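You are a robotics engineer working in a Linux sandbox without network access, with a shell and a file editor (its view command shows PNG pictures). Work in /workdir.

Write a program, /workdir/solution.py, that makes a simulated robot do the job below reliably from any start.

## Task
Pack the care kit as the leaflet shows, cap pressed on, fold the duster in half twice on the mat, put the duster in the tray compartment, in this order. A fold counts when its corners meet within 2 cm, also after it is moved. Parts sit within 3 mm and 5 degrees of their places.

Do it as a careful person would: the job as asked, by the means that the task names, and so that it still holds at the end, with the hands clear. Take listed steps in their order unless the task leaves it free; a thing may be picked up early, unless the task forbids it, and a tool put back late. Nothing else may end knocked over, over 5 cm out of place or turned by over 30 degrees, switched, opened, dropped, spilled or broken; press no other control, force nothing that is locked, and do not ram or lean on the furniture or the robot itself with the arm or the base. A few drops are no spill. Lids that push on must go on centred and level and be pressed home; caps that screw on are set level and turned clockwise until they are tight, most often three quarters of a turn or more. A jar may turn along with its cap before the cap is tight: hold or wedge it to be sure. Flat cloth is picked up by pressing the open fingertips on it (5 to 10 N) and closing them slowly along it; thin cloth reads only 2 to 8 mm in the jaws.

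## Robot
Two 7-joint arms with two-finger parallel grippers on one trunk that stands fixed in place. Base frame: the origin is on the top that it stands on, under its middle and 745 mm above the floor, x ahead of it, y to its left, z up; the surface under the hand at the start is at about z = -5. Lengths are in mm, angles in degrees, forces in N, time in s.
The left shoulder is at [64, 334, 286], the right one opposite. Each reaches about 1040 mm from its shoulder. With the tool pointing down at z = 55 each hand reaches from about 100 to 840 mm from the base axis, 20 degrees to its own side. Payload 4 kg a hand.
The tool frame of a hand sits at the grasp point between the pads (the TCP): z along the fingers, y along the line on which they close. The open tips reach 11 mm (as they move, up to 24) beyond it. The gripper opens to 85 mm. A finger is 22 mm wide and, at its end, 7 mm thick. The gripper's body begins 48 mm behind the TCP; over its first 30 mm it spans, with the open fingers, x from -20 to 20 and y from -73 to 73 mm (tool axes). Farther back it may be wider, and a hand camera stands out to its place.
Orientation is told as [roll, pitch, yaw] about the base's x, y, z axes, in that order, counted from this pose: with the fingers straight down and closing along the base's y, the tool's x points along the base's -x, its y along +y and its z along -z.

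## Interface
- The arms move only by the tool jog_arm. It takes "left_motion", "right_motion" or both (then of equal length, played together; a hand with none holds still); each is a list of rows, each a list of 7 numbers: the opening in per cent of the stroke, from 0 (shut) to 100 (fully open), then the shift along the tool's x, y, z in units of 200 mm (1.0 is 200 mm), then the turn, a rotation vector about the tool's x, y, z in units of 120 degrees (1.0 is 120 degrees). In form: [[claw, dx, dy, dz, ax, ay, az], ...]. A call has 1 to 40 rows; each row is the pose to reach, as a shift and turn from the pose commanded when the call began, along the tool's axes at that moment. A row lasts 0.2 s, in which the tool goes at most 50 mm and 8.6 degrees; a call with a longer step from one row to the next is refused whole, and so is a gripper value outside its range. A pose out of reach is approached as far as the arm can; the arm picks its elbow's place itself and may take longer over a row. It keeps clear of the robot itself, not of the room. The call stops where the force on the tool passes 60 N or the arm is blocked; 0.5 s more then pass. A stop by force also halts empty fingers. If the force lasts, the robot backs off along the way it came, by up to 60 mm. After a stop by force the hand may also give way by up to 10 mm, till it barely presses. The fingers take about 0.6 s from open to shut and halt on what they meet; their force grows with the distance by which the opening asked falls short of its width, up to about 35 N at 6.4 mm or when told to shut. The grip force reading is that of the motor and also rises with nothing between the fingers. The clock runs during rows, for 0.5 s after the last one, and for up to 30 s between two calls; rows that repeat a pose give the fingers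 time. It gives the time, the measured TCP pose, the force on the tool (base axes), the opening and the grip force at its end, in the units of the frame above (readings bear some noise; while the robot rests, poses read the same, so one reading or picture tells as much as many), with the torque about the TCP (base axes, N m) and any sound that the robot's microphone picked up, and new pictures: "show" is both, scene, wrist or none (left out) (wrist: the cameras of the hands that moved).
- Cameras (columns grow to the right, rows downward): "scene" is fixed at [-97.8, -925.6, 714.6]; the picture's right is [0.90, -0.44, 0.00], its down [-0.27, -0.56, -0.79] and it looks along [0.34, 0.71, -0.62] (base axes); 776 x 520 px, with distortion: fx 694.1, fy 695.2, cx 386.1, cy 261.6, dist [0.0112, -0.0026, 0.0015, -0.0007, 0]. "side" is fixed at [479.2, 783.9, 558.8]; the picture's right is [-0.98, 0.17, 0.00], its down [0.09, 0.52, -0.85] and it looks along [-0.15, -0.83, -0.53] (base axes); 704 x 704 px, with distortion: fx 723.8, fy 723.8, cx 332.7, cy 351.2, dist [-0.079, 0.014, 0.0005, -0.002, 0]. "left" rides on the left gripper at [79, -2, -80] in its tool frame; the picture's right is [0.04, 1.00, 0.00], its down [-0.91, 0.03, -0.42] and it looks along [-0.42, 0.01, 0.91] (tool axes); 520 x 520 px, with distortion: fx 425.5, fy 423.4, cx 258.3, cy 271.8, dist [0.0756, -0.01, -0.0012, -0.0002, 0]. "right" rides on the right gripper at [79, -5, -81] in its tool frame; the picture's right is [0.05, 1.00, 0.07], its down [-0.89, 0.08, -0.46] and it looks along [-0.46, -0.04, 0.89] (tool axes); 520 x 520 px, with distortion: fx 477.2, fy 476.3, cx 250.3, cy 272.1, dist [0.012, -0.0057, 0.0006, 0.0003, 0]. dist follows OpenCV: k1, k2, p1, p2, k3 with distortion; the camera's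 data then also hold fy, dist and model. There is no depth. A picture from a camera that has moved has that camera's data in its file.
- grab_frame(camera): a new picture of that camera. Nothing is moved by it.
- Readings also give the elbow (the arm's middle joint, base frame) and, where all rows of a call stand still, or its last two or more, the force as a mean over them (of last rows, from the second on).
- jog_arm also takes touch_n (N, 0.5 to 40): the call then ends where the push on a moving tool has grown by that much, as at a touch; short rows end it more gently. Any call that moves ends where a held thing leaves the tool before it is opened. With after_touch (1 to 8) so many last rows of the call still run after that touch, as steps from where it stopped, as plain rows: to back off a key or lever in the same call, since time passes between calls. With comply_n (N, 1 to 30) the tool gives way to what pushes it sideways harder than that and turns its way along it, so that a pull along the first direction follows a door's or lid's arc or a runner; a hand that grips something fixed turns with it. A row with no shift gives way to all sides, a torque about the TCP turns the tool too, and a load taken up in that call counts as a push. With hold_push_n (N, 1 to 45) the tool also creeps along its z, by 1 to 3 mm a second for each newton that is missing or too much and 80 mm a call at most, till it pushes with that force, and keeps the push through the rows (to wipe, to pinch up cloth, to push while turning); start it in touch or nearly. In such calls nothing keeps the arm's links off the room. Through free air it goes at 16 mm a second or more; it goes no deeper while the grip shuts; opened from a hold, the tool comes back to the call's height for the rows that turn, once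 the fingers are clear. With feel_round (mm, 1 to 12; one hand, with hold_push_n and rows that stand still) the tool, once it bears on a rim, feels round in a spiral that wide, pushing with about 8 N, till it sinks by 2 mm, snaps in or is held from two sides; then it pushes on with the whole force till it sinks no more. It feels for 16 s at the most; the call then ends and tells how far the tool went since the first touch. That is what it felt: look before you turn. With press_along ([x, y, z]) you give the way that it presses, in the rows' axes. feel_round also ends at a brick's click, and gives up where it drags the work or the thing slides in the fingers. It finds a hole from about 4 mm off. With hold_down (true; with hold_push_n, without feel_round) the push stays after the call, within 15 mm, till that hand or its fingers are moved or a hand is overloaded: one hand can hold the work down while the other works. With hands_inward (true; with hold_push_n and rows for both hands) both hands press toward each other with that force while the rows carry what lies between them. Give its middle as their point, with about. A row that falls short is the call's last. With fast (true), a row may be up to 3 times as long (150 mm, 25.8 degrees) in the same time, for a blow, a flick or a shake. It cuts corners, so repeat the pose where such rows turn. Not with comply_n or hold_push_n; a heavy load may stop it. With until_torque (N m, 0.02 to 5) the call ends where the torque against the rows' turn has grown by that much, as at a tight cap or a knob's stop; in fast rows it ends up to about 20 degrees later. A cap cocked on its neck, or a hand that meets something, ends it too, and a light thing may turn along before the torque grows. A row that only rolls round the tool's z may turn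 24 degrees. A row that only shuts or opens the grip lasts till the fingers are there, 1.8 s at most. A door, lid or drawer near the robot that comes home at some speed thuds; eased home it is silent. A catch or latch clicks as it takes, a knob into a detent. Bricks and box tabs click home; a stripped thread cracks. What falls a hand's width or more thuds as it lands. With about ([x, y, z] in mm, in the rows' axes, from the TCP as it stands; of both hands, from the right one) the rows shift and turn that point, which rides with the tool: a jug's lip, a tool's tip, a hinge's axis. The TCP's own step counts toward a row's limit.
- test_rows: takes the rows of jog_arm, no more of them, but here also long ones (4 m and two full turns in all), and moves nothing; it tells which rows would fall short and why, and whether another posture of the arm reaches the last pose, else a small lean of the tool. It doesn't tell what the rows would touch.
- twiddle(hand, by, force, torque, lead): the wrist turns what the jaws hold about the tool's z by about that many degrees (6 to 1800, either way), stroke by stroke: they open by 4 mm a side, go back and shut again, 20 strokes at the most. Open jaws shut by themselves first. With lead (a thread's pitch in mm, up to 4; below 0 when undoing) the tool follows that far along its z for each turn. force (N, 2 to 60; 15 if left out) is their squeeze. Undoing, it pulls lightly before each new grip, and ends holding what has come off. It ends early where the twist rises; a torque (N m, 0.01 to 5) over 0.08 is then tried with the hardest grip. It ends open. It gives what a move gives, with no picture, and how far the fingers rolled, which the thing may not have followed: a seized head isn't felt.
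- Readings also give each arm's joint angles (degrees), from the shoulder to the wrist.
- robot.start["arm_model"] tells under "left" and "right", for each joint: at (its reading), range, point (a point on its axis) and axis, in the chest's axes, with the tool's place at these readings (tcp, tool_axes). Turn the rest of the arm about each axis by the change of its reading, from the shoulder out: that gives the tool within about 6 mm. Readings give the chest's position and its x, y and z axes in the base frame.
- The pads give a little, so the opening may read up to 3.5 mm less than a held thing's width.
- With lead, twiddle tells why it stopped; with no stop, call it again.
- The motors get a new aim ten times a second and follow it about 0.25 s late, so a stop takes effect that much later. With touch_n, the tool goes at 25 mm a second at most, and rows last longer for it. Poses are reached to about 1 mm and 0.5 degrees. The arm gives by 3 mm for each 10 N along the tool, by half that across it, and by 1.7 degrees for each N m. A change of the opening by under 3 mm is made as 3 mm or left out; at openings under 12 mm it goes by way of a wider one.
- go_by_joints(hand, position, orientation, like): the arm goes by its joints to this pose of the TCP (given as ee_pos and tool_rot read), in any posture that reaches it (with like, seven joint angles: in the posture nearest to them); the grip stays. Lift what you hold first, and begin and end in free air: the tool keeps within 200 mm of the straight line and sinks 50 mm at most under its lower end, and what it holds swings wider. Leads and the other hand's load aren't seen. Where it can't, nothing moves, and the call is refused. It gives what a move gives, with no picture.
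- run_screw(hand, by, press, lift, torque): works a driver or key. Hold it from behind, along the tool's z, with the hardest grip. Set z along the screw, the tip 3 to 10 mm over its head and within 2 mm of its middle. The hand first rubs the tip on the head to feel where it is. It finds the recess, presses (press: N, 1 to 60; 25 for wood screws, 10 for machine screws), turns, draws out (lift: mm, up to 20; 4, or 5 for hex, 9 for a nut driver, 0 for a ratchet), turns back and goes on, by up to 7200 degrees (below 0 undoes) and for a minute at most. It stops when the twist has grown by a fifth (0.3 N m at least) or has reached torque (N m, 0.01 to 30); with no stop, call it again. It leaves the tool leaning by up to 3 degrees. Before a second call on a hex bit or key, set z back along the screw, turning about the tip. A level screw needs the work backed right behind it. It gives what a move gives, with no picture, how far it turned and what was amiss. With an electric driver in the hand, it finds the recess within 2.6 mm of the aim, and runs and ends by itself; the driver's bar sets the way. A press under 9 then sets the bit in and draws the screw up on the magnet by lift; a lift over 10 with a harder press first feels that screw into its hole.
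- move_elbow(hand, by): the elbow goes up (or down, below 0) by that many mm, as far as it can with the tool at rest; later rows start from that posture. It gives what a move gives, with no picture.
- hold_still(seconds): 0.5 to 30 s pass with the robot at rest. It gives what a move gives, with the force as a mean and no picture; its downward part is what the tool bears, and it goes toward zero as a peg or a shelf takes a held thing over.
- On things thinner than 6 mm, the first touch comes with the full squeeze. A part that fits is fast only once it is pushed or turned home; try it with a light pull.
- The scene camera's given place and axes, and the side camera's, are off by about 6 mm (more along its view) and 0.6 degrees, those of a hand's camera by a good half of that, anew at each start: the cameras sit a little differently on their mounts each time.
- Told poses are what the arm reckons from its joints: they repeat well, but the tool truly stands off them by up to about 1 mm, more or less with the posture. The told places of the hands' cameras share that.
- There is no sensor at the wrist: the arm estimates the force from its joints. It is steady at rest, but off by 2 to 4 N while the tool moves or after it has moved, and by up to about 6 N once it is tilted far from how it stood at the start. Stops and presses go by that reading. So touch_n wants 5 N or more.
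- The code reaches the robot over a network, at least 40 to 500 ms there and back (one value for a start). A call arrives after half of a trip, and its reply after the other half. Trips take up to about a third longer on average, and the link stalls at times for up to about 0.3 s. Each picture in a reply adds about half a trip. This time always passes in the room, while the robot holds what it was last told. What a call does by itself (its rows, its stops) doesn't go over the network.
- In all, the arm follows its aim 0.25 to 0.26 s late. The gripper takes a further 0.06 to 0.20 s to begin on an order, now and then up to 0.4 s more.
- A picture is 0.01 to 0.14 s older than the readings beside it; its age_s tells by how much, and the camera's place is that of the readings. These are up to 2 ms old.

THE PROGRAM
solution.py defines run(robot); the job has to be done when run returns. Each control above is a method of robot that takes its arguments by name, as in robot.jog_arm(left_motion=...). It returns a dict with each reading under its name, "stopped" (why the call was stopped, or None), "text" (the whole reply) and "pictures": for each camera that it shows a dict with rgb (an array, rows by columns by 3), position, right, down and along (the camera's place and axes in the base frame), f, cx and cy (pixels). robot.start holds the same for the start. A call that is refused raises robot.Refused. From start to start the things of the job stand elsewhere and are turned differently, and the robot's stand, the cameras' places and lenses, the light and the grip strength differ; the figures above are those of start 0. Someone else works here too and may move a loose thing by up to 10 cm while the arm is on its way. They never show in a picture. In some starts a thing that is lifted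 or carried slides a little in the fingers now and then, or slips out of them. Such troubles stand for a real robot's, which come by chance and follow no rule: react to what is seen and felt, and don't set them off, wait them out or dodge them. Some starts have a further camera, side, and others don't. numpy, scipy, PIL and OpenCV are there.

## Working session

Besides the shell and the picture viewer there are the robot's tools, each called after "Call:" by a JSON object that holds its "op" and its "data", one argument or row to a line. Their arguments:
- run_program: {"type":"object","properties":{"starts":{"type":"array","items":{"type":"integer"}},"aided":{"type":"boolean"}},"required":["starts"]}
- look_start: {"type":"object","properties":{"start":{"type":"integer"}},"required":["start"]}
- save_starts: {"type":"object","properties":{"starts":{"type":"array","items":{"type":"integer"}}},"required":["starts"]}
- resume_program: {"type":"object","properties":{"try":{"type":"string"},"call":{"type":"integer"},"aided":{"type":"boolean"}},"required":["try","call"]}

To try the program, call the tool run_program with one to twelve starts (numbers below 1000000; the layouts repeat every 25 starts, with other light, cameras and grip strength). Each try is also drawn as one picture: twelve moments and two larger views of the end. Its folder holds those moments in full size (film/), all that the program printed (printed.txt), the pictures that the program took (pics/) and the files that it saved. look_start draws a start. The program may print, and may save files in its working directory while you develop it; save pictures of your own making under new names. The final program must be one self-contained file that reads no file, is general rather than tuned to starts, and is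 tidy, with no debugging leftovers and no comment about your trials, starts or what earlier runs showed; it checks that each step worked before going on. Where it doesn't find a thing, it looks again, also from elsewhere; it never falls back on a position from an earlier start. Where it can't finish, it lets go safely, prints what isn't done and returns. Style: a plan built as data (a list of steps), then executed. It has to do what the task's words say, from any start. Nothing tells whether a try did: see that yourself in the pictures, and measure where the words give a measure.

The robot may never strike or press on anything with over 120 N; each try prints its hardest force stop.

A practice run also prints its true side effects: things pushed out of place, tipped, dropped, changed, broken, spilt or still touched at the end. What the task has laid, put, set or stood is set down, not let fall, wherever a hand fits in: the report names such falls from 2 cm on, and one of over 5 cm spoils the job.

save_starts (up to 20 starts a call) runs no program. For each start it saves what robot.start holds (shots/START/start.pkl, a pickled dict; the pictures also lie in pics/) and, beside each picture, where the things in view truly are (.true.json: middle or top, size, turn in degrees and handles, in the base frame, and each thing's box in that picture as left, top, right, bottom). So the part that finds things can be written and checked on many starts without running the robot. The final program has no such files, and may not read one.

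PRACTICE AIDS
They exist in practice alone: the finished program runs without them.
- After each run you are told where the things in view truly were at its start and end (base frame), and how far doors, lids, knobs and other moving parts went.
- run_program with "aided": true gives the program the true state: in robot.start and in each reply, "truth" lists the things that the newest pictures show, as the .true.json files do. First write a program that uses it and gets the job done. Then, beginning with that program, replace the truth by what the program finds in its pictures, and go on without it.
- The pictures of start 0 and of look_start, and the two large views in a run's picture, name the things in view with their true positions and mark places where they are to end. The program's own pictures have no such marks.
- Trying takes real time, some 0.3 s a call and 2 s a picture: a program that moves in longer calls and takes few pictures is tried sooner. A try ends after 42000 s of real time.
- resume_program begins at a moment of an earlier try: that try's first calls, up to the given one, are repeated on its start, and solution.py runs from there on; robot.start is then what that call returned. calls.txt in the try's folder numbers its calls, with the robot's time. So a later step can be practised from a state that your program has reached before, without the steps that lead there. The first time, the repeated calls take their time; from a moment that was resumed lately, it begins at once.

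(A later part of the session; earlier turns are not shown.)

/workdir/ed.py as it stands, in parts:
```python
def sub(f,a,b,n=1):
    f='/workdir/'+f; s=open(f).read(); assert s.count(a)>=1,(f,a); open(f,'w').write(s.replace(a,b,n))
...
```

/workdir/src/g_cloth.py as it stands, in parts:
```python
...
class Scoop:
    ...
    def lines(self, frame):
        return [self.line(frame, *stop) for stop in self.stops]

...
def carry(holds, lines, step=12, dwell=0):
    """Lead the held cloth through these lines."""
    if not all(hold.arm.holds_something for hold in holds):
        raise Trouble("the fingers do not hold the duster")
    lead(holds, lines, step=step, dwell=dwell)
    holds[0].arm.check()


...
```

View /workdir/v/m.png

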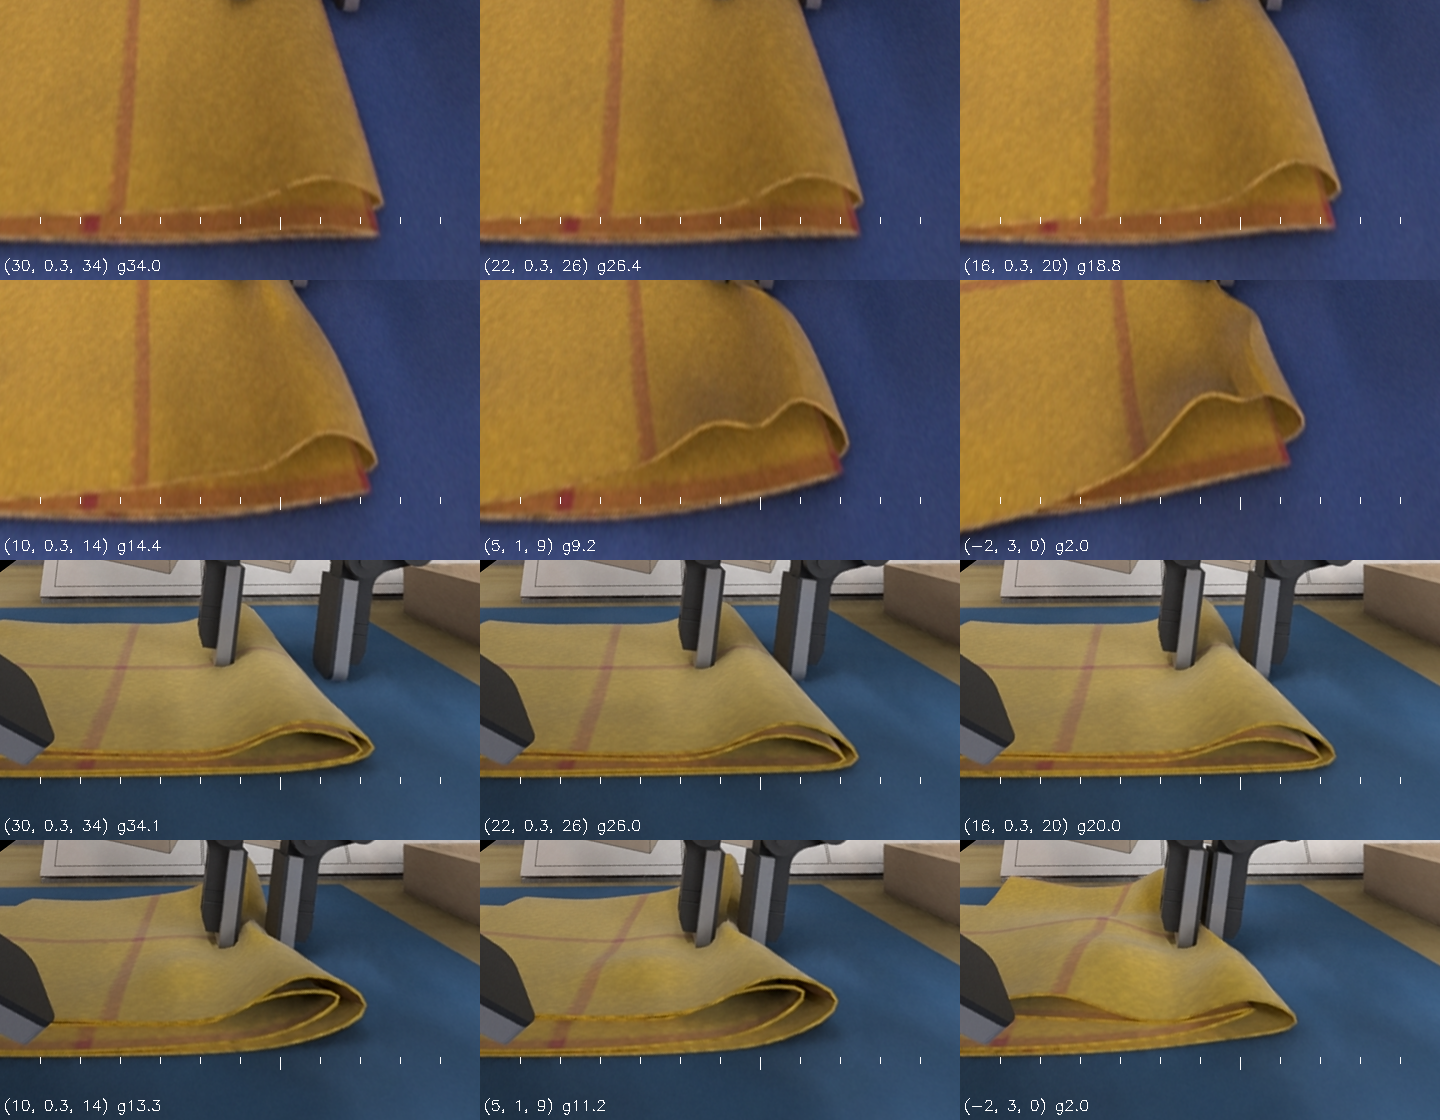

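```bash
cd /workdir && wc -l src/*.py && cat src/h_fold.py
```

```text
  142 src/a_base.py
  252 src/b_arm.py
  292 src/c_see.py
  128 src/d_things.py
  263 src/e_bench.py
  355 src/f_pack.py
  118 src/g_cloth.py
  153 src/h_fold.py
   63 src/z_plan.py
 1766 total
# ---------------------------------------------------------------------------------------------
# The duster: folding and stowing
# ---------------------------------------------------------------------------------------------
# Lifted by a pleat along its middle, the duster hangs folded once and is laid down so. Its end is
# then rested on the tray's rim, where a finger gets under both layers, and turned over to the other
# end. The paths give x and z of the held line, counted from where the corners come to lie.

DOWN_TO_MAT = ((-56, 172), (-46, 154), (-22, 128), (12, 105))
DOWN_TO_RIM = ((-90, 173), (-82, 168))
FIRST_LAY = ((57, 75), (88, 44), (106, 22), (117, 12))
RIM_Y, RIM_HOLD_Y = 96, 83
TURN_OVER = ((0.06, 58), (0.25, 92), (0.5, 103), (0.75, 75), (0.9, 40), (1, 12))
LAST_LAY = ((-71, 90), (49, 85), (91, 50), (109, 22), (119, 10))
OVERLAP = 7    # the grip on the second crease draws the upper half back by about this much
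PINCH_PLACES, PLEAT_STRETCH = (113, 89, 66), 3


def find_cloth(bench, face, distance):
    """Look from two sides for the cloth's upper face, round where it should be. Gives the views."""
    park(bench, bench.left)
    bench.right.set_gap(STROKE)
    for farther in (0, 170):
        middle = bench.cloth.out(face.spots.mean(0))
        views = [view for turn in (-35, 35) for view in bench.look_at(bench.right, middle, distance + farther, turn, 10)]
        rests = [upright(bench.cloth.at[2] * Z, bench.cloth.yaw + turn) for turn in range(-40, 41, 2)]
        guesses = [bench.cloth] + seek(face, rests, views, middle, 350, 2)[:12] if views else []
        guesses = [guess for guess in guesses
                   if norm(guess.at - bench.cloth.at) < 160 and cover(guess.out(face.spots), views, bench.cloth_tone) > 0.65]
        scored = best_fit(face, guesses[:6], views, (8, 8, 0, 0, 0, 4), reaches=(4, 3, 3))
        if scored and scored[0][1] > 0.3:
            bench.cloth = max(scored, key=lambda each: each[1] + cover(each[0].out(face.spots), views)
                              - cover(each[0].out(face.fringe), views, bench.cloth_tone or np.inf))[0]
            return views
    raise Trouble(f"the {face.name} was not found")


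def check_fold(bench, _attempt, face):
    """Find the folded duster, and see that no layer of it sticks out. Gives the views."""
    views = find_cloth(bench, face, 330)
    if cover(bench.cloth.out(face.fringe), views, bench.cloth_tone) > 0.15:
        raise Trouble("the corners of the duster do not meet")
    return views


def check_unmoved(bench, face):
    """See from near by that the cloth still lies where it was found."""
    views = [bench.right.look()]
    pose = fit(face, bench.cloth, views, (3, 3, 2, 0, 0, 1), reaches=(8, 5, 3), pivot=bench.cloth.into(bench.right.pose.at))
    if support(face, pose, views) < 0.1:
        raise Trouble("the duster has been moved")


def on_mat(bench, x, y, yaw=0.0):
    """A frame on the mat, given in that of the cloth."""
    return upright(level(bench.cloth.out([x, y, 0])) + bench.mat.at[2] * Z, bench.cloth.yaw + yaw)


def first_lay(hem, descent, rise):
    """The lines that lay the doubled cloth down with its hem trailing, and with its right end raised so high."""
    return [leaning(hem, x, z) for x, z in descent] + [
        leaning(hem @ Pose(share * rise / 2 * Z, spin(-share * rise / 4 * X)), x, z, 10 * share)
        for (x, z), share in zip(FIRST_LAY, (0.4, 0.7, 0.9, 1))]


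def hem_by_rim(bench):
    """The middle of the doubled cloth's hem when it lies on the mat, with its end on the compartment's rim."""
    hem = bench.tray @ upright([COMPARTMENT_MIDDLE[0] - FOLDED / 2, RIM_HOLD_Y + PINCH_PLACES[0] + PLEAT_STRETCH,
                                MAT_HEIGHT - TRAY_HEIGHT])
    beyond_mat = bench.mat.into(hem.out([FOLDED + 8, DUSTER_HALF, 0]))[0] - MAT_HALF[0]
    return hem @ upright(-np.clip(beyond_mat, 0, 18) * X)


def fold_first(bench, _attempt):
    """Fold the duster in half on the mat, and leave its right end on the rim of the compartment."""
    bench.cloth = bench.mat + Z
    views = find_cloth(bench, DUSTER, 470)
    bench.cloth_tone = np.median(yellowness(bench.cloth.out(DUSTER.spots), views))
    middle = on_mat(bench, 0, 0)
    flat = first_lay(bench.mat @ upright(-30 * Y), DOWN_TO_MAT, 0)
    propped = first_lay(hem_by_rim(bench), DOWN_TO_RIM, TRAY_HEIGHT - MAT_HEIGHT)
    way = [middle, middle + DOWN_TO_MAT[0][1] * Z, *flat, *propped]
    holds, _ = plan_holds(bench, [({bench.right: -PINCH_PLACES[0], bench.left: place}, way) for place in PINCH_PLACES])
    reach(bench, holds, middle, PINCH_GAP)
    check_unmoved(bench, DUSTER)
    pinch(holds, middle)
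    holds = [replace(hold, place=hold.place + np.copysign(PLEAT_STRETCH, hold.place)) for hold in holds]
    for lift, lay in ((way[1:2], flat), ([flat[3] + 15 * Z, flat[2] + 45 * Z], propped)):
        carry(holds, lift)
        carry(holds, lay[:1], step=25, dwell=3)
        carry(holds, lay[1:], dwell=5)
    lay_off(holds, propped[-1], 45, 3, 10)
    lead(holds, [propped[-1] + 110 * Z], 45, step=25)
    bench.cloth = hem_by_rim(bench) @ upright([-3, DUSTER_HALF, 2])


def turn_over(end, rim, lean):
    """The lines that take the cloth's end from the rim over to its other end, and away from there."""
    span = end.into(rim.at)[0]
    arc = [leaning(end, span + (FLAP - span) * share, z, RIM_SCOOP.lean + (lean - RIM_SCOOP.lean) * min(1, 1.25 * share))
           for share, z in TURN_OVER]
    return RIM_SCOOP.lines(rim)[:1] + arc + [leaning(end, FLAP - 22, 12, lean), leaning(end, FLAP - 30, 60, lean)]


def overlap_seen(bench):
    """How far the held upper half lies beyond the lower half, told by the line across it."""
    guesses = [bench.cloth @ upright([FOLDED / 2, y - 70, 3]) for y in range(-21, 16, 3)]
    pose, share = best_fit(CROSS_LINE, guesses, [bench.right.look()], (0, 3, 0, 0, 0, 3))[0]
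    return bench.cloth.into(pose.at)[1] + 70 if share > 0.3 else -3


def fold_second(bench, attempt):
    """Take the end that rests on the rim and lay it on the other end."""
    if attempt:
        find_cloth(bench, STRIP, 330)
    end = on_mat(bench, FOLDED / 2 - 3, -3, -90)
    rim = bench.tray @ upright([bench.tray.into(end.out([240, 2, 0]))[0], RIM_Y, 0], -90)
    (hold,), lines = plan_holds(bench, [({bench.right: 0}, turn_over(end, rim, lean)) for lean in range(-25, 20, 5)])
    reach(bench, [hold], lines[0], RIM_SCOOP.stops[0][2])
    check_unmoved(bench, STRIP)
    RIM_SCOOP.take(hold, rim)
    carry([hold], lines[1:-2])
    carry([hold], lines[-2:-1], step=8, dwell=1)
    last = lines[-2] + (OVERLAP - overlap_seen(bench)) * bench.cloth.axes[:, 1]
    carry([hold], [last], step=4, dwell=1)
    lay_off([hold], last, 13, -8, 3)
    bench.cloth = bench.cloth + 3 * Z


def stow(bench, attempt):
    """Take the folded duster by its second crease and draw it over the rim into the compartment."""
    if attempt:
        find_cloth(bench, SQUARE, 330)
    crease = on_mat(bench, FOLDED / 2, FLAP - DUSTER_HALF, -90)
    end = bench.tray @ upright([COMPARTMENT_MIDDLE[0], FOLDED / 2, -COMPARTMENT_DEPTH], -90)
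    way = [leaning(crease, -20, 70)] + [leaning(end, x, z, max(0, x / 8)) for x, z in LAST_LAY]
    (hold,), lines = plan_holds(bench, [({bench.right: 0}, MAT_SCOOP.lines(crease) + way)])
    reach(bench, [hold], lines[0], MAT_SCOOP.stops[0][2])
    check_unmoved(bench, SQUARE)
    MAT_SCOOP.take(hold, crease)
    carry([hold], way)
    lay_off([hold], way[-1], 24, (24 - hold.arm.gap) / 3, 3)
    bench.cloth = end @ upright([0, -FOLDED / 2, 5], 90)


def check_stowed(bench, attempt):
    """See that the duster lies within the compartment and is still folded."""
    views = check_fold(bench, attempt, SQUARE)
    rim = bench.tray.out(rectangle_outline(*COMPARTMENT_MIDDLE, *np.add(COMPARTMENT_HALF, 5), 8)[0])
    aside = bench.tray.into(bench.cloth.out(SQUARE.spots.mean(0)))[:2] - COMPARTMENT_MIDDLE
    if norm(aside) > FOLDED / 2 or cover(rim, views, bench.cloth_tone) > 0.04:
        raise Trouble("the duster is not within the compartment")
```

```bash
cd /workdir && cat src/g_cloth.py src/z_plan.py
```

```text
# ---------------------------------------------------------------------------------------------
# The duster: holding it
# ---------------------------------------------------------------------------------------------
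# The hands hold the cloth along a line. The frame of such a line has its origin at the
# fingertips, y along the line and x along the way in which the fingers close.

PINCH_GAP, PLEAT_GAPS = 55, (28, 22, 14)
FLAP = 23    # how much of the cloth stands between the pads


def leaning(frame, x, z, lean=0.0):
    """A line at this place in a frame, with the hands leaning toward its x."""
    return frame @ Pose(x * X + z * Z, spin(lean * Y))


@dataclass(frozen=True)
class Hold:
    """Where along a line a hand holds it, and how the hand is turned."""
    arm: Arm
    place: float
    yaw: float

    def tool(self, line, gap=0.0):
        return line @ Pose(self.place * Y + tip_reach(gap) * Z, hand_axes(self.yaw))

    def ease(self, lines, blocks):
        """The degrees left to the joints' limits along these lines; not above zero if they can't be followed."""
        tools = [self.tool(line) for line in lines]
        turns = [self.arm.joints_for(tool)[4::2].sum() for tool in tools]
        if abs(np.diff(turns)).max() > 150 or self.arm.clearance(tools, blocks, PLEAT_GAPS[0]) < 3:
            return 0
        return min(map(self.arm.slack, tools))


@dataclass(frozen=True)
class Scoop:
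    """A way to take an edge by its faces: the hand's lean, and the lower fingertip's x and z with the opening."""
    lean: float
    stops: tuple

    def line(self, frame, x, z, gap):
        return leaning(frame, x, z, self.lean) @ upright(-gap / 2 * X)

    def lines(self, frame):
        return [self.line(frame, *stop) for stop in self.stops]

    def take(self, hold, frame):
        lead([hold], self.lines(frame)[:1], self.stops[0][2], step=20)
        for before, after in zip(self.stops, self.stops[1:]):
            rows = np.linspace(before, after, int(norm(np.subtract(after, before)) / 7.5) + 2)[1:]
            lead([hold], [self.line(frame, *row) for row in rows], rows[:, 2], dwell=1 if after[2] else 3)


RIM_SCOOP = Scoop(50, ((62, 20, 50), (62, -16, 50), (21, -16, 50), (21, -16, 27.5), (3, 5, 0)))
MAT_SCOOP = Scoop(30, ((38, 10, 70), (36, 3.8, 70), (6, 3.8, 70), (6, 7.8, 0)))


def plan_holds(bench, options):
    """The first holds that can follow their lines, and those lines. An option gives each arm's place, and lines."""
    blocks = bench.parts() + bench.room()
    for places, lines in options:
        teams = [[Hold(arm, place, yaw) for arm, place in places.items()] for yaw in (90, -90)]
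        eases = [min(hold.ease(lines, blocks) for hold in holds) for holds in teams]
        if max(eases) > 0:
            return teams[np.argmax(eases)], lines
    raise Trouble("the duster is out of reach")


def lead(holds, lines, gaps=0.0, **options):
    """Move the hands with their line through these poses and openings."""
    stops = list(zip(lines, np.broadcast_to(gaps, len(lines))))
    holds[0].arm.body.move({hold.arm: [(hold.tool(line, gap), gap) for line, gap in stops] for hold in holds}, **options)


def reach(bench, holds, line, gap):
    """Bring the open hands above a line."""
    for hold in holds:
        hold.arm.set_gap(gap)
        hold.arm.travel(hold.tool(line + 80 * Z, gap), bench.blocks(hold.arm))
    lead(holds, [line + 55 * Z], gap, step=30, dwell=1)


def pinch(holds, line):
    """Press the open fingertips on the cloth and close them slowly along it, which draws up a pleat.

    They shut on the pleat just above the mat. A hand that gets nothing presses again, and for longer.
    """
    body = holds[0].arm.body
    for gap in PLEAT_GAPS:
        lead(holds, [line + 20 * Z], PINCH_GAP, rows=3)
        lead(holds, [line + 4 * Z], PINCH_GAP, step=8, dwell=1)
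        body.move({hold.arm: [hold.arm.aim] for hold in holds}, dwell=7, hold_push_n=8)
        for rows in (round((PINCH_GAP - gap) / 4), 2, 2):
            if body.move({hold.arm: [(hold.arm.aim, gap)] for hold in holds}, rows=rows, dwell=1, hold_push_n=8):
                break
        lead(holds, [line + 5 * Z], gap, rows=3, dwell=1)
        lead(holds, [line + 3 * Z], rows=7, dwell=2)
        holds = [hold for hold in holds if not hold.arm.holds_something]
        if not holds:
            return
    raise Trouble("the fingers did not pick up the duster")


def carry(holds, lines, step=12, dwell=0):
    """Lead the held cloth through these lines."""
    if not all(hold.arm.holds_something for hold in holds):
        raise Trouble("the fingers do not hold the duster")
    lead(holds, lines, step=step, dwell=dwell)
    holds[0].arm.check()


def lay_off(holds, line, gap, aside, rise):
    """Open the hands while they give way toward the flap between the pads, and take them up."""
    way = unit(level(line.axes[:, 0]))
    lead(holds, [line + aside * way + rise * Z], gap, rows=4)
    lead(holds, [line + 2 * aside * way + 45 * Z], gap, step=10)


# ---------------------------------------------------------------------------------------------
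# The plan
# ---------------------------------------------------------------------------------------------

@dataclass(frozen=True)
class Step:
    """A step of the job. Its action checks its own outcome and raises Trouble if that is not right."""
    name: str
    action: object
    arguments: tuple = ()
    attempts: int = 3


def let_go(bench):
    """Set down whatever the hands still hold, and take them up from the work."""
    arms = bench.left, bench.right
    laden = [arm for arm in arms if arm.holds_something]
    if laden:
        bench.body.move({arm: [Pose(level(arm.aim.at) + (bench.floor_at(arm.aim.at) + 35) * Z, arm.aim.axes)]
                         for arm in laden}, step=5, touch_n=7)
    for arm in laden:
        arm.load = np.empty((0, 3))
        arm.set_gap(arm.gap + 12, 3)
    bench.body.move({arm: [arm.raised(arm.aim, bench.table + 140, 0, False)] for arm in arms}, step=15)


def stand_clear(bench, _attempt):
    for arm in (bench.left, bench.right):
        park(bench, arm)


PLAN = [
    Step("find the tray, the mat and the leaflet", find_furniture),
    Step("find the parts of the kit", find_parts),
    *(Step(f"pack the {part.name}", pack, (part,), 6) for part in LOOSE + RACKED),
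    Step("fold the duster in half", fold_first),
    Step("check the first fold", check_fold, (STRIP,), 2),
    Step("fold the duster in half again", fold_second),
    Step("check the second fold", check_fold, (SQUARE,), 2),
    Step("put the duster in the compartment", stow),
    Step("check the duster in the compartment", check_stowed, (), 2),
    Step("take the hands clear", stand_clear),
]


def carry_out(bench, step):
    for attempt in range(step.attempts):
        try:
            step.action(bench, attempt, *step.arguments)
            return True
        except Trouble as trouble:
            print(f"{step.name}: {trouble}")
            with suppress(Trouble):
                let_go(bench)
    return False


def run(robot):
    bench = Bench(robot)
    for index, step in enumerate(PLAN):
        if not carry_out(bench, step):
            print("Not done:", "; ".join(step.name for step in PLAN[index:]))
            return
```

```bash
cd /workdir && python3 - <<'E'
from ed import *
sub('src/h_fold.py','carry([hold], lines[1:-2])','carry([hold], lines[1:-3])')
sub('src/h_fold.py','carry([hold], lines[-2:-1], step=8, dwell=1)','carry([hold], lines[-3:-2], step=8, dwell=1)')
sub('src/h_fold.py','last = lines[-2] +','last = lines[-3] +')
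E
grep -n "lines\[" src/h_fold.py; cat ed.py; cat mx.sh mf.sh; ./mx.sh; timeout 550 python3 dry.py 'range(25)' 2>/dev/null
```

```text
118:    reach(bench, [hold], lines[0], RIM_SCOOP.stops[0][2])
121:    carry([hold], lines[1:-3])
122:    carry([hold], lines[-3:-2], step=8, dwell=1)
123:    last = lines[-3] + (OVERLAP - overlap_seen(bench)) * bench.cloth.axes[:, 1]
137:    reach(bench, [hold], lines[0], MAT_SCOOP.stops[0][2])
def sub(f,a,b,n=1):
    f='/workdir/'+f; s=open(f).read(); assert s.count(a)>=1,(f,a); open(f,'w').write(s.replace(a,b,n))
def between(f,a,b,new):
    f='/workdir/'+f; s=open(f).read(); i=s.index(a); j=s.index(b,i) if b else len(s); open(f,'w').write(s[:i]+new+s[j:])
#!/bin/bash
cd /workdir; ./mk.sh src/[a-z]_*.py dev/hooks.py dev/hooks2.py dev/tb.py dev/ids.py dev/cx.py dev/x.py
#!/bin/bash
cd /workdir; ./mk.sh src/[a-z]_*.py dev/hooks.py dev/hooks2.py dev/cx.py dev/y.py
0 slack 9.0 [] 
1 slack 7.4 [] 
2 slack 4.5 [] 
3 slack 0.1 [] 
4 slack 1.9 [] 
5 slack 0.9 [] 
6 slack 11.8 [] 
7 slack 4.8 [] 
8 slack 4.8 [] 
9 slack 2.2 [] 
10 slack 3.8 [] 
11 slack 6.6 [] 
12 slack 8.9 [] 
13 slack 3.9 [] 
14 slack 6.2 [] 
15 slack 3.2 [] 
16 slack 11.8 [] 
17 slack 4.6 [] 
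18 slack 0.0 [] 
19 slack 2.8 [] 
20 slack 5.8 [] 
21 slack 11.8 [] 
22 slack 1.6 [] 
23 slack 4.9 [] 
24 slack 2.2 [] 
```

```bash
cd /workdir && cat src/a_base.py src/b_arm.py
```

```text
"""Pack the care kit, fold the duster twice on the mat and lay it in the tray's compartment.

Lengths are in mm, angles in degrees and forces in N. The frames of the tray and of the mat have
x pointing away from the robot, y to its left and z up.
"""
from contextlib import suppress
from dataclasses import dataclass, replace
from functools import cached_property, lru_cache
from itertools import islice, permutations, product

import cv2
import numpy as np
from scipy.optimize import linear_sum_assignment
from scipy.spatial.transform import Rotation

X, Y, Z = np.eye(3)
FINGERS_DOWN = np.diag([-1.0, 1.0, -1.0])


class Trouble(Exception):
    """A step did not work out."""


# ---------------------------------------------------------------------------------------------
# Geometry
# ---------------------------------------------------------------------------------------------

def norm(vector):
    return np.linalg.norm(vector, axis=-1)


def unit(vector):
    return vector / np.maximum(norm(vector), 1e-9)[..., None]


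def level(vector):
    return vector * [1, 1, 0]


def bearing(vector):
    return np.degrees(np.arctan2(vector[1], vector[0]))


def wrap(angle, period=360):
    return (angle + period / 2) % period - period / 2


def sin(angle):
    return np.sin(np.radians(angle))


def cos(angle):
    return np.cos(np.radians(angle))


def spin(rotation_vector):
    return cv2.Rodrigues(np.radians(np.asarray(rotation_vector, float)))[0]


def spin_of(axes):
    return Rotation.from_matrix(axes).as_rotvec(degrees=True)


def hand_axes(yaw, pitch=0.0):
    """Tool axes with the fingers down, tipped about their closing line (camera up if above 0)."""
    return spin(yaw * Z) @ spin(pitch * Y) @ FINGERS_DOWN


@dataclass(frozen=True)
class Pose:
    """A frame: its origin and, as columns, its axes."""
    at: np.ndarray
    axes: np.ndarray

    def __matmul__(self, other):
        return Pose(self.out(other.at), self.axes @ other.axes)

    def __add__(self, shift):
        return Pose(self.at + shift, self.axes)

    def out(self, points):
        return np.asarray(points, float) @ self.axes.T + self.at

    def into(self, points):
        return (points - self.at) @ self.axes

    def inverse(self):
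        return Pose(-self.at @ self.axes, self.axes.T)

    def turned(self, rotation_vector):
        return Pose(self.at, spin(rotation_vector) @ self.axes)

    def toward(self, other, share):
        return Pose(self.at + share * (other.at - self.at),
                    self.axes @ spin(share * spin_of(self.axes.T @ other.axes)))

    @property
    def yaw(self):
        return bearing(self.axes[:, 0])


def upright(at, yaw=0.0):
    return Pose(np.asarray(at, float), spin(yaw * Z))


@dataclass(frozen=True)
class Block:
    """A box that the hands keep clear of; its edges along z are rounded."""
    pose: Pose
    low: tuple
    high: tuple
    rounding: float = 0.0

    @cached_property
    def top(self):
        return self.pose.out(list(product(*zip(self.low, self.high))))[:, 2].max()

    def distance(self, points):
        local = self.pose.into(points)
        beyond = np.maximum(self.low - local, local - self.high)
        across = beyond[..., :2] + self.rounding
        side = norm(np.maximum(across, 0)) + np.minimum(across.max(-1), 0) - self.rounding
        end = beyond[..., 2]
        return np.hypot(np.maximum(side, 0), np.maximum(end, 0)) + np.minimum(np.maximum(side, end), 0)


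def pillar(at, radius, bottom, top):
    return Block(upright(level(at)), (-radius, -radius, bottom), (radius, radius, top), radius)


def box_skin(low, high, spacing):
    """Points on the faces of a box."""
    ticks = [np.linspace(a, b, int(np.ceil((b - a) / spacing)) + 1) for a, b in zip(low, high)]
    grid = np.stack(np.meshgrid(*ticks), -1).reshape(-1, 3)
    return grid[(np.isclose(grid, low) | np.isclose(grid, high)).any(1)]


def ring(radius, height, count):
    angles = (np.arange(count) + 0.5) * 360 / count
    return np.c_[radius * cos(angles), radius * sin(angles), np.full(count, height)]


# ---------------------------------------------------------------------------------------------
# The arms
# ---------------------------------------------------------------------------------------------

STROKE = 85.0
PAD_HALF_WIDTH = 11.0
LINK_RADIUS = 46.0


def tip_reach(gap):
    """How far the fingertips stand beyond the TCP; they swing on a linkage."""
    return np.sqrt(57.1 ** 2 - (gap / 2 - 5) ** 2) - 32.6


def finger_boxes(gap):
    """Pad, back and knuckle of both fingers, each as its low and high corner in the tool frame."""
    inner, tip = gap / 2, tip_reach(gap)
    boxes = [((-11, inner, tip - 40), (11, inner + 7.5, tip)),
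             ((-11, inner + 7, tip - 40), (11, inner + 14, tip - 6)),
             ((-16, inner, tip - 70), (16, inner + 31, tip - 39))]
    return boxes + [((a[0], -b[1], a[2]), (b[0], -a[1], b[2])) for a, b in boxes]


@lru_cache(None)
def hand_skin(gap):
    """Points on the fingers, linkage, palm, counterweight, cameras and wrist, in the tool frame."""
    linkage = 64 + gap / 8
    boxes = [((-10, -linkage, -90), (10, linkage, -50)), ((-20, -42, -100), (20, 42, -48)),
             ((-55, -16, -119), (-30, 16, -82)), ((63, -13, -115), (97, 13, -83)),
             ((35, -46, -165), (80, 46, -142))]
    return np.vstack([box_skin(*box, 8) for box in finger_boxes(gap)]
                     + [box_skin(*box, 16) for box in boxes]
                     + [ring(39 if z > -260 else 55, z, 14) for z in range(-100, -350, -20)])


class Arm:
    """One arm: its readings, and its kinematics with the elbow straight above the reach."""

    def __init__(self, body, name):
        self.body, self.name = body, name
        model = body.reply["arm_model"][name]
        points = np.array(model["point"]) + body.reply["chest position"]
        self.shoulder = level(points[0]) + points[1, 2] * Z
        self.upper, self.fore = norm(points[3] - points[1]), norm(points[5] - points[3])
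        self.hand = norm(np.subtract(model["tcp"], model["point"][5]))
        self.sense = np.sign(model["axis"][0][2])
        self.limits = np.array(model["range"])
        self.aim = self.pose
        self.aim_gap = min(self.gap, STROKE)
        self.load = np.empty((0, 3))
        self.camera_error = upright(np.zeros(3))
        self.mount = self.pose.inverse() @ self.look().camera

    def reading(self, key):
        return np.array(self.body.reply[f"{self.name}_{key}"], float)

    @property
    def pose(self):
        turn = Rotation.from_euler("xyz", self.reading("tool_rot"), degrees=True)
        return Pose(self.reading("ee_pos"), turn.as_matrix() @ FINGERS_DOWN)

    @property
    def gap(self):
        return float(self.reading("finger_gap"))

    @property
    def holds_something(self):
        return self.aim_gap == 0 and self.gap > 0.7

    def joints_for(self, pose):
        wrist = pose.at - self.hand * pose.axes[:, 2] - self.shoulder
        stretch = (wrist @ wrist - self.upper ** 2 - self.fore ** 2) / (2 * self.upper * self.fore)
        elbow = np.degrees(np.arccos(np.clip(stretch, -1, 1)))
        lift = bearing([wrist[2], norm(wrist[:2])]) - bearing(
            [self.upper + self.fore * cos(elbow), self.fore * sin(elbow)])
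        rest = (spin(bearing(wrist) * Z) @ spin((lift + elbow) * Y)).T @ pose.axes * [-1, -1, 1]
        twist = wrap(bearing(rest[:, 2]), 180)
        rest = spin(-twist * Z) @ rest
        bend, roll = bearing([rest[2, 2], rest[0, 2]]), bearing([rest[1, 1], rest[1, 0]])
        return np.array([self.sense * bearing(wrist), lift, 0, elbow,
                         -self.sense * twist, bend, -self.sense * roll])

    def pose_for(self, joints):
        twists = joints[::2] * self.sense * [1, -1, -1, -1]
        at, axes = self.shoulder, np.eye(3)
        for twist, bend, length in zip(twists, joints[1::2], (self.upper, self.fore, self.hand)):
            axes = axes @ spin(twist * Z) @ spin(bend * Y)
            at = at + length * axes[:, 2]
        return Pose(at, axes @ spin(twists[3] * Z) * [-1, -1, 1])

    def links(self, joints):
        """Points along the middle of the upper arm and the forearm."""
        upper, fore = (spin(self.sense * joints[0] * Z) @ spin(bend * Y) @ Z for bend in np.cumsum(joints[[1, 3]]))
        shares = np.linspace(0, 1, 10)[1:, None]
        return self.shoulder + np.vstack([shares * self.upper * upper, self.upper * upper + shares * self.fore * fore])

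    def slack(self, pose):
        """Degrees left to the nearest joint limit; a nearly straight elbow counts as one."""
        joints = self.joints_for(pose)
        return min((joints - self.limits[:, 0]).min(), (self.limits[:, 1] - joints).min(),
                   (joints[3] - 14) / 2)

    def move(self, *waypoints, **options):
        return self.body.move({self: waypoints}, **options)

    def set_gap(self, gap, rows=2):
        self.move((self.aim, gap), rows=rows, dwell=1)

    def settle(self, pose):
        """Go to a pose nearby and take out what the joints' friction leaves over."""
        for _ in range(4):
            self.aim = self.pose
            self.move(pose, step=20, dwell=1)
            self.check()
            if norm(self.pose.at - pose.at) < 0.3:
                break

    def swing(self, pose):
        """Go to a pose by the joints, in the planned posture."""
        angles = Rotation.from_matrix(pose.axes @ FINGERS_DOWN).as_euler("xyz", degrees=True)
        reply = self.body.call("go_by_joints", hand=self.name, position=pose.at.tolist(),
                               orientation=angles.tolist(), like=self.joints_for(pose).tolist())
        self.aim = self.pose if reply["stopped"] else pose
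        self.check()

    def check(self):
        if self.body.reply["stopped"]:
            raise Trouble(f"the {self.name} arm was stopped: {self.body.reply['stopped']}")

    def clearance(self, poses, blocks, gap=None, load=None):
        """The least distance from the hand and its load, at these poses, to the blocks."""
        skin = np.vstack([hand_skin(round(self.aim_gap if gap is None else gap)),
                          self.load if load is None else load])
        points = np.vstack([pose.out(skin) for pose in poses])
        coarse = points[::12]
        near = [block for block in blocks if block.distance(coarse).min() < 90]
        return min([block.distance(points).min() for block in near], default=50.0)

    def raised(self, pose, height, radius, straight):
        """The pose moved up to a height and out from the arm's column, where it is short of them."""
        outward = level(pose.at - self.shoulder)
        return Pose(pose.at + max(0, height - pose.at[2]) * Z + max(0, radius - norm(outward)) * unit(outward),
                    hand_axes(bearing(pose.axes[:, 1]) - 90) if straight else pose.axes)

    def sweep(self, start, end):
        """The tool's poses while the joints go evenly from one set of angles to another."""
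        count = int(np.abs((end - start) * [3, 3, 2, 3, 1, 2, 0.8]).max() / 6) + 3
        return [self.pose_for(joints) for joints in np.linspace(start, end, count)]

    def route(self, goal, blocks):
        """The lowest chain of joint moves to the goal that stays clear of the blocks."""
        start, here = self.pose, self.reading("joint angles")
        wanted = min(20, self.clearance([start, goal], blocks) - 2)
        floor = min(start.at[2], goal.at[2])
        routes = []
        for straight, rise, radius in product((False, True), (0, 40, 80, 130, 200, 280), (0, 180, 320)):
            first, last = (self.raised(pose, floor + rise, radius, straight) for pose in (start, goal))
            routes.append([first, last])
        for rise in (0, 80, 160):
            first, last = (self.raised(pose, floor + rise, 0, False) for pose in (start, goal))
            for a, b in permutations(map(self.joints_for, (first, last))):
                routes.append([first, self.pose_for(np.r_[a[0], b[1:]]), last])
        best, widest = None, min(3, wanted)
        for vias in routes:
            route = [via for via in vias if min(norm(via.at - start.at), norm(via.at - goal.at)) > 5] + [goal]
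            if any(self.slack(via) < 0 for via in route[:-1]):
                continue
            stops = [here] + [self.joints_for(pose) for pose in route]
            room = self.clearance([pose for a, b in zip(stops, stops[1:]) for pose in self.sweep(a, b)], blocks)
            if room >= wanted:
                return route
            if room > widest:
                best, widest = route, room
        if best is None:
            raise Trouble(f"the {self.name} arm has no clear way")
        return best

    def travel(self, goal, blocks):
        """Go to a pose by a clear way; a load is carried slowly."""
        for pose in self.route(goal, blocks):
            if len(self.load):
                if self.move(*self.sweep(self.joints_for(self.aim), self.joints_for(pose))[1:], step=22):
                    continue
                self.check()
            self.swing(pose)

    def look(self):
        return View(self, self.body.robot.grab_frame(camera=self.name)["pictures"][self.name])

    def blocks(self):
        """Its hand, cameras and links, for the other arm to keep clear of."""
        return [Block(self.pose, (-45, -75, -330), (45, 75, -45), 30), Block(self.pose, (-16, -60, -45), (16, 60, 25)),
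                Block(self.pose, (-55, -46, -165), (97, 46, -83)),
                *(pillar(point, LINK_RADIUS, point[2] - LINK_RADIUS, point[2] + LINK_RADIUS)
                  for point in self.links(self.joints_for(self.pose))[1::2])]


class Body:
    """The robot: both arms, their cameras and the latest readings."""

    def __init__(self, robot):
        self.robot, self.reply = robot, robot.start
        self.left, self.right = Arm(self, "left"), Arm(self, "right")

    def call(self, control, **arguments):
        try:
            self.reply = getattr(self.robot, control)(**arguments)
        except self.robot.Refused as refusal:
            raise Trouble(f"{control} was refused: {refusal}") from None
        return self.reply

    def move(self, paths, step=40.0, rows=1, dwell=0, **options):
        """Lead hands together along straight lines through waypoints: poses or (pose, gap) pairs.

        Each leg takes at least so many rows, of at most one step each. Tells whether all were run.
        """
        tracks = {arm: [(arm.aim, arm.aim_gap)] for arm in paths}
        for ends in zip(*paths.values()):
            legs = [(track, *track[-1], *(end if isinstance(end, tuple) else (end, track[-1][1])))
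                    for track, end in zip(tracks.values(), ends)]
            count = int(np.ceil(max(max(rows, norm(b.at - a.at) / step, norm(spin_of(a.axes.T @ b.axes)) / 8)
                                    for _, a, _, b, _ in legs)))
            for track, a, gap_a, b, gap_b in legs:
                track += [(a.toward(b, share), gap_a + share * (gap_b - gap_a))
                          for share in np.arange(1, count + 1) / count]
        tracks = {arm: track[1:] + track[-1:] * dwell for arm, track in tracks.items()}
        for first in range(0, max(map(len, tracks.values())), 40):
            motions = {}
            for arm, track in tracks.items():
                batch, back = track[first:first + 40], arm.aim.inverse()
                motions[f"{arm.name}_motion"] = [
                    np.r_[np.clip(100 * gap / STROKE, 0, 100), (back @ pose).at / 200,
                          spin_of((back @ pose).axes) / 120].tolist() for pose, gap in batch]
                arm.aim, arm.aim_gap = batch[-1]
            reply = self.call("jog_arm", **motions, **options)
            cut_short = bool(reply["stopped"]) or "out of reach" in reply["text"]
            if cut_short or "hold_push_n" in options:
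                for arm in paths:
                    arm.aim = arm.pose
            if cut_short:
                return False
        return True

    def blocks(self, table):
        """The robot's own columns, foot plates, shoulders and middle post."""
        blocks = [pillar(np.zeros(3), 47, table, 400), Block(upright(np.zeros(3)), (-80, -25, 60), (80, 25, 135))]
        for arm in (self.left, self.right):
            blocks += [pillar(arm.shoulder, 48, table, 330), pillar(arm.shoulder, 75, 190, 335),
                       Block(upright(level(arm.shoulder)), (-56, -56, table), (56, 56, 1))]
        return blocks
```

```bash
cd /workdir && ls runs | awk -F_ '{a[$1]=a[$1]" "$2} END{for(k in a) print k, a[k]}' | sed 's/start//g' | sort | tail -22; cat rep.sh; cat dev/y.py; cat ct.py
```

```text
051  6
052  0 12 18 21 3 5 6 8
053  18
054  27 34 35 38 39 43
055  12 27 34 35 43 5
056  27
057  27
058  27 34 4 43
059  27
060  35
061  35
062  35
063  35
064  35
065  28 29 30 31 32 33 36 37 40 41 42 44
066  0 12 14 17 19 20 22 5 6 9
067  12
068  12
069  12
070  0 12 14 19 5
071  19
072  12
#!/bin/bash
cd /workdir; n=${1:-$(ls runs | tail -1 | cut -d_ -f1)}; for d in $(ls -dv runs/${n}_*); do echo $d $(grep -E '^#[0-9]+ t' $d/log.txt | tail -1 | cut -d' ' -f1,2) $(grep 'TR proud' $d/log.txt | awk '{printf "%s/%s ",$(NF-2),$(NF-1)}'); grep -E 'REP (!!|CRASH|>)|Error' $d/log.txt | cut -c5-${2:-170}; grep -E '^  File' $d/log.txt | tail -2; done; date
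I_=lambda a:str(np.round(a).astype(int).tolist()).replace(' ','')
_fc=find_cloth
def find_cloth(b,face,d):
    was=b.cloth; v=_fc(b,face,d); o=[]
    if TRUTH: C=np.array(TRUTH['duster']['own_corners']); o=[spread(C) if spread(C)<150 else '',I_(b.cloth.into(C)[:,:2])]
    log('REP >',face.name[-5:],*o,'d',I_(was.into(b.cloth.at)[:2]),'s%.2f y%.2f/%.2f'%(support(face,b.cloth,v),np.median(yellowness(b.cloth.out(face.spots),v)),np.quantile(yellowness(b.cloth.out(face.fringe),v),.85)),*NOTE); NOTE.clear(); return v
NOTE=[]
_pinch=pinch
def pinch(H,l): n=Body.n; _pinch(H,l); NOTE.extend(['pinch',Body.n-n]+[h.arm.gap for h in H])
_take=Scoop.take
def take(s,h,fr): _take(s,h,fr); h.arm.look(); NOTE.extend(['scoop',h.arm.gap])
Scoop.take=take
import sys,glob,re,numpy as np
for r in sys.argv[1:]:
  for d in sorted(glob.glob(f'runs/{r}_*'),key=lambda d:int(d.split('start')[1])):
    T=open(d+'/log.txt').read(); L=[l for l in T.split('\n') if l.startswith('REP >')]
    C=lambda k:[np.array(eval(re.search(r'\[\[.*?\]\]',l).group())) for l in L if k in l and '[[' in l]
    o,t=C(' once'),C('twice'); g=re.findall(r'scoop (?:um\S+ )?([\d.]+)',' '.join(L)); s=re.findall(r'twice (\d+)',' '.join(L))
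    f=lambda c:'in%s out%s'%(tuple((c[1]-c[0]).tolist()),tuple((c[2]-c[3]).tolist()))
    print(d[5:].replace('_start',':'),''.join(re.findall(r'REP > (?:V|overlap) (.*)',T)).replace("'",''),'end',o and (o[0][1:3,1]).tolist(),'|',t and f(t[0]),'g',*g,'|',len(t)>1 and f(t[-1]),'S',*s,*[l[7:70] for l in T.split('\n') if l.startswith(('REP !!','REP CRASH'))][:1])
```

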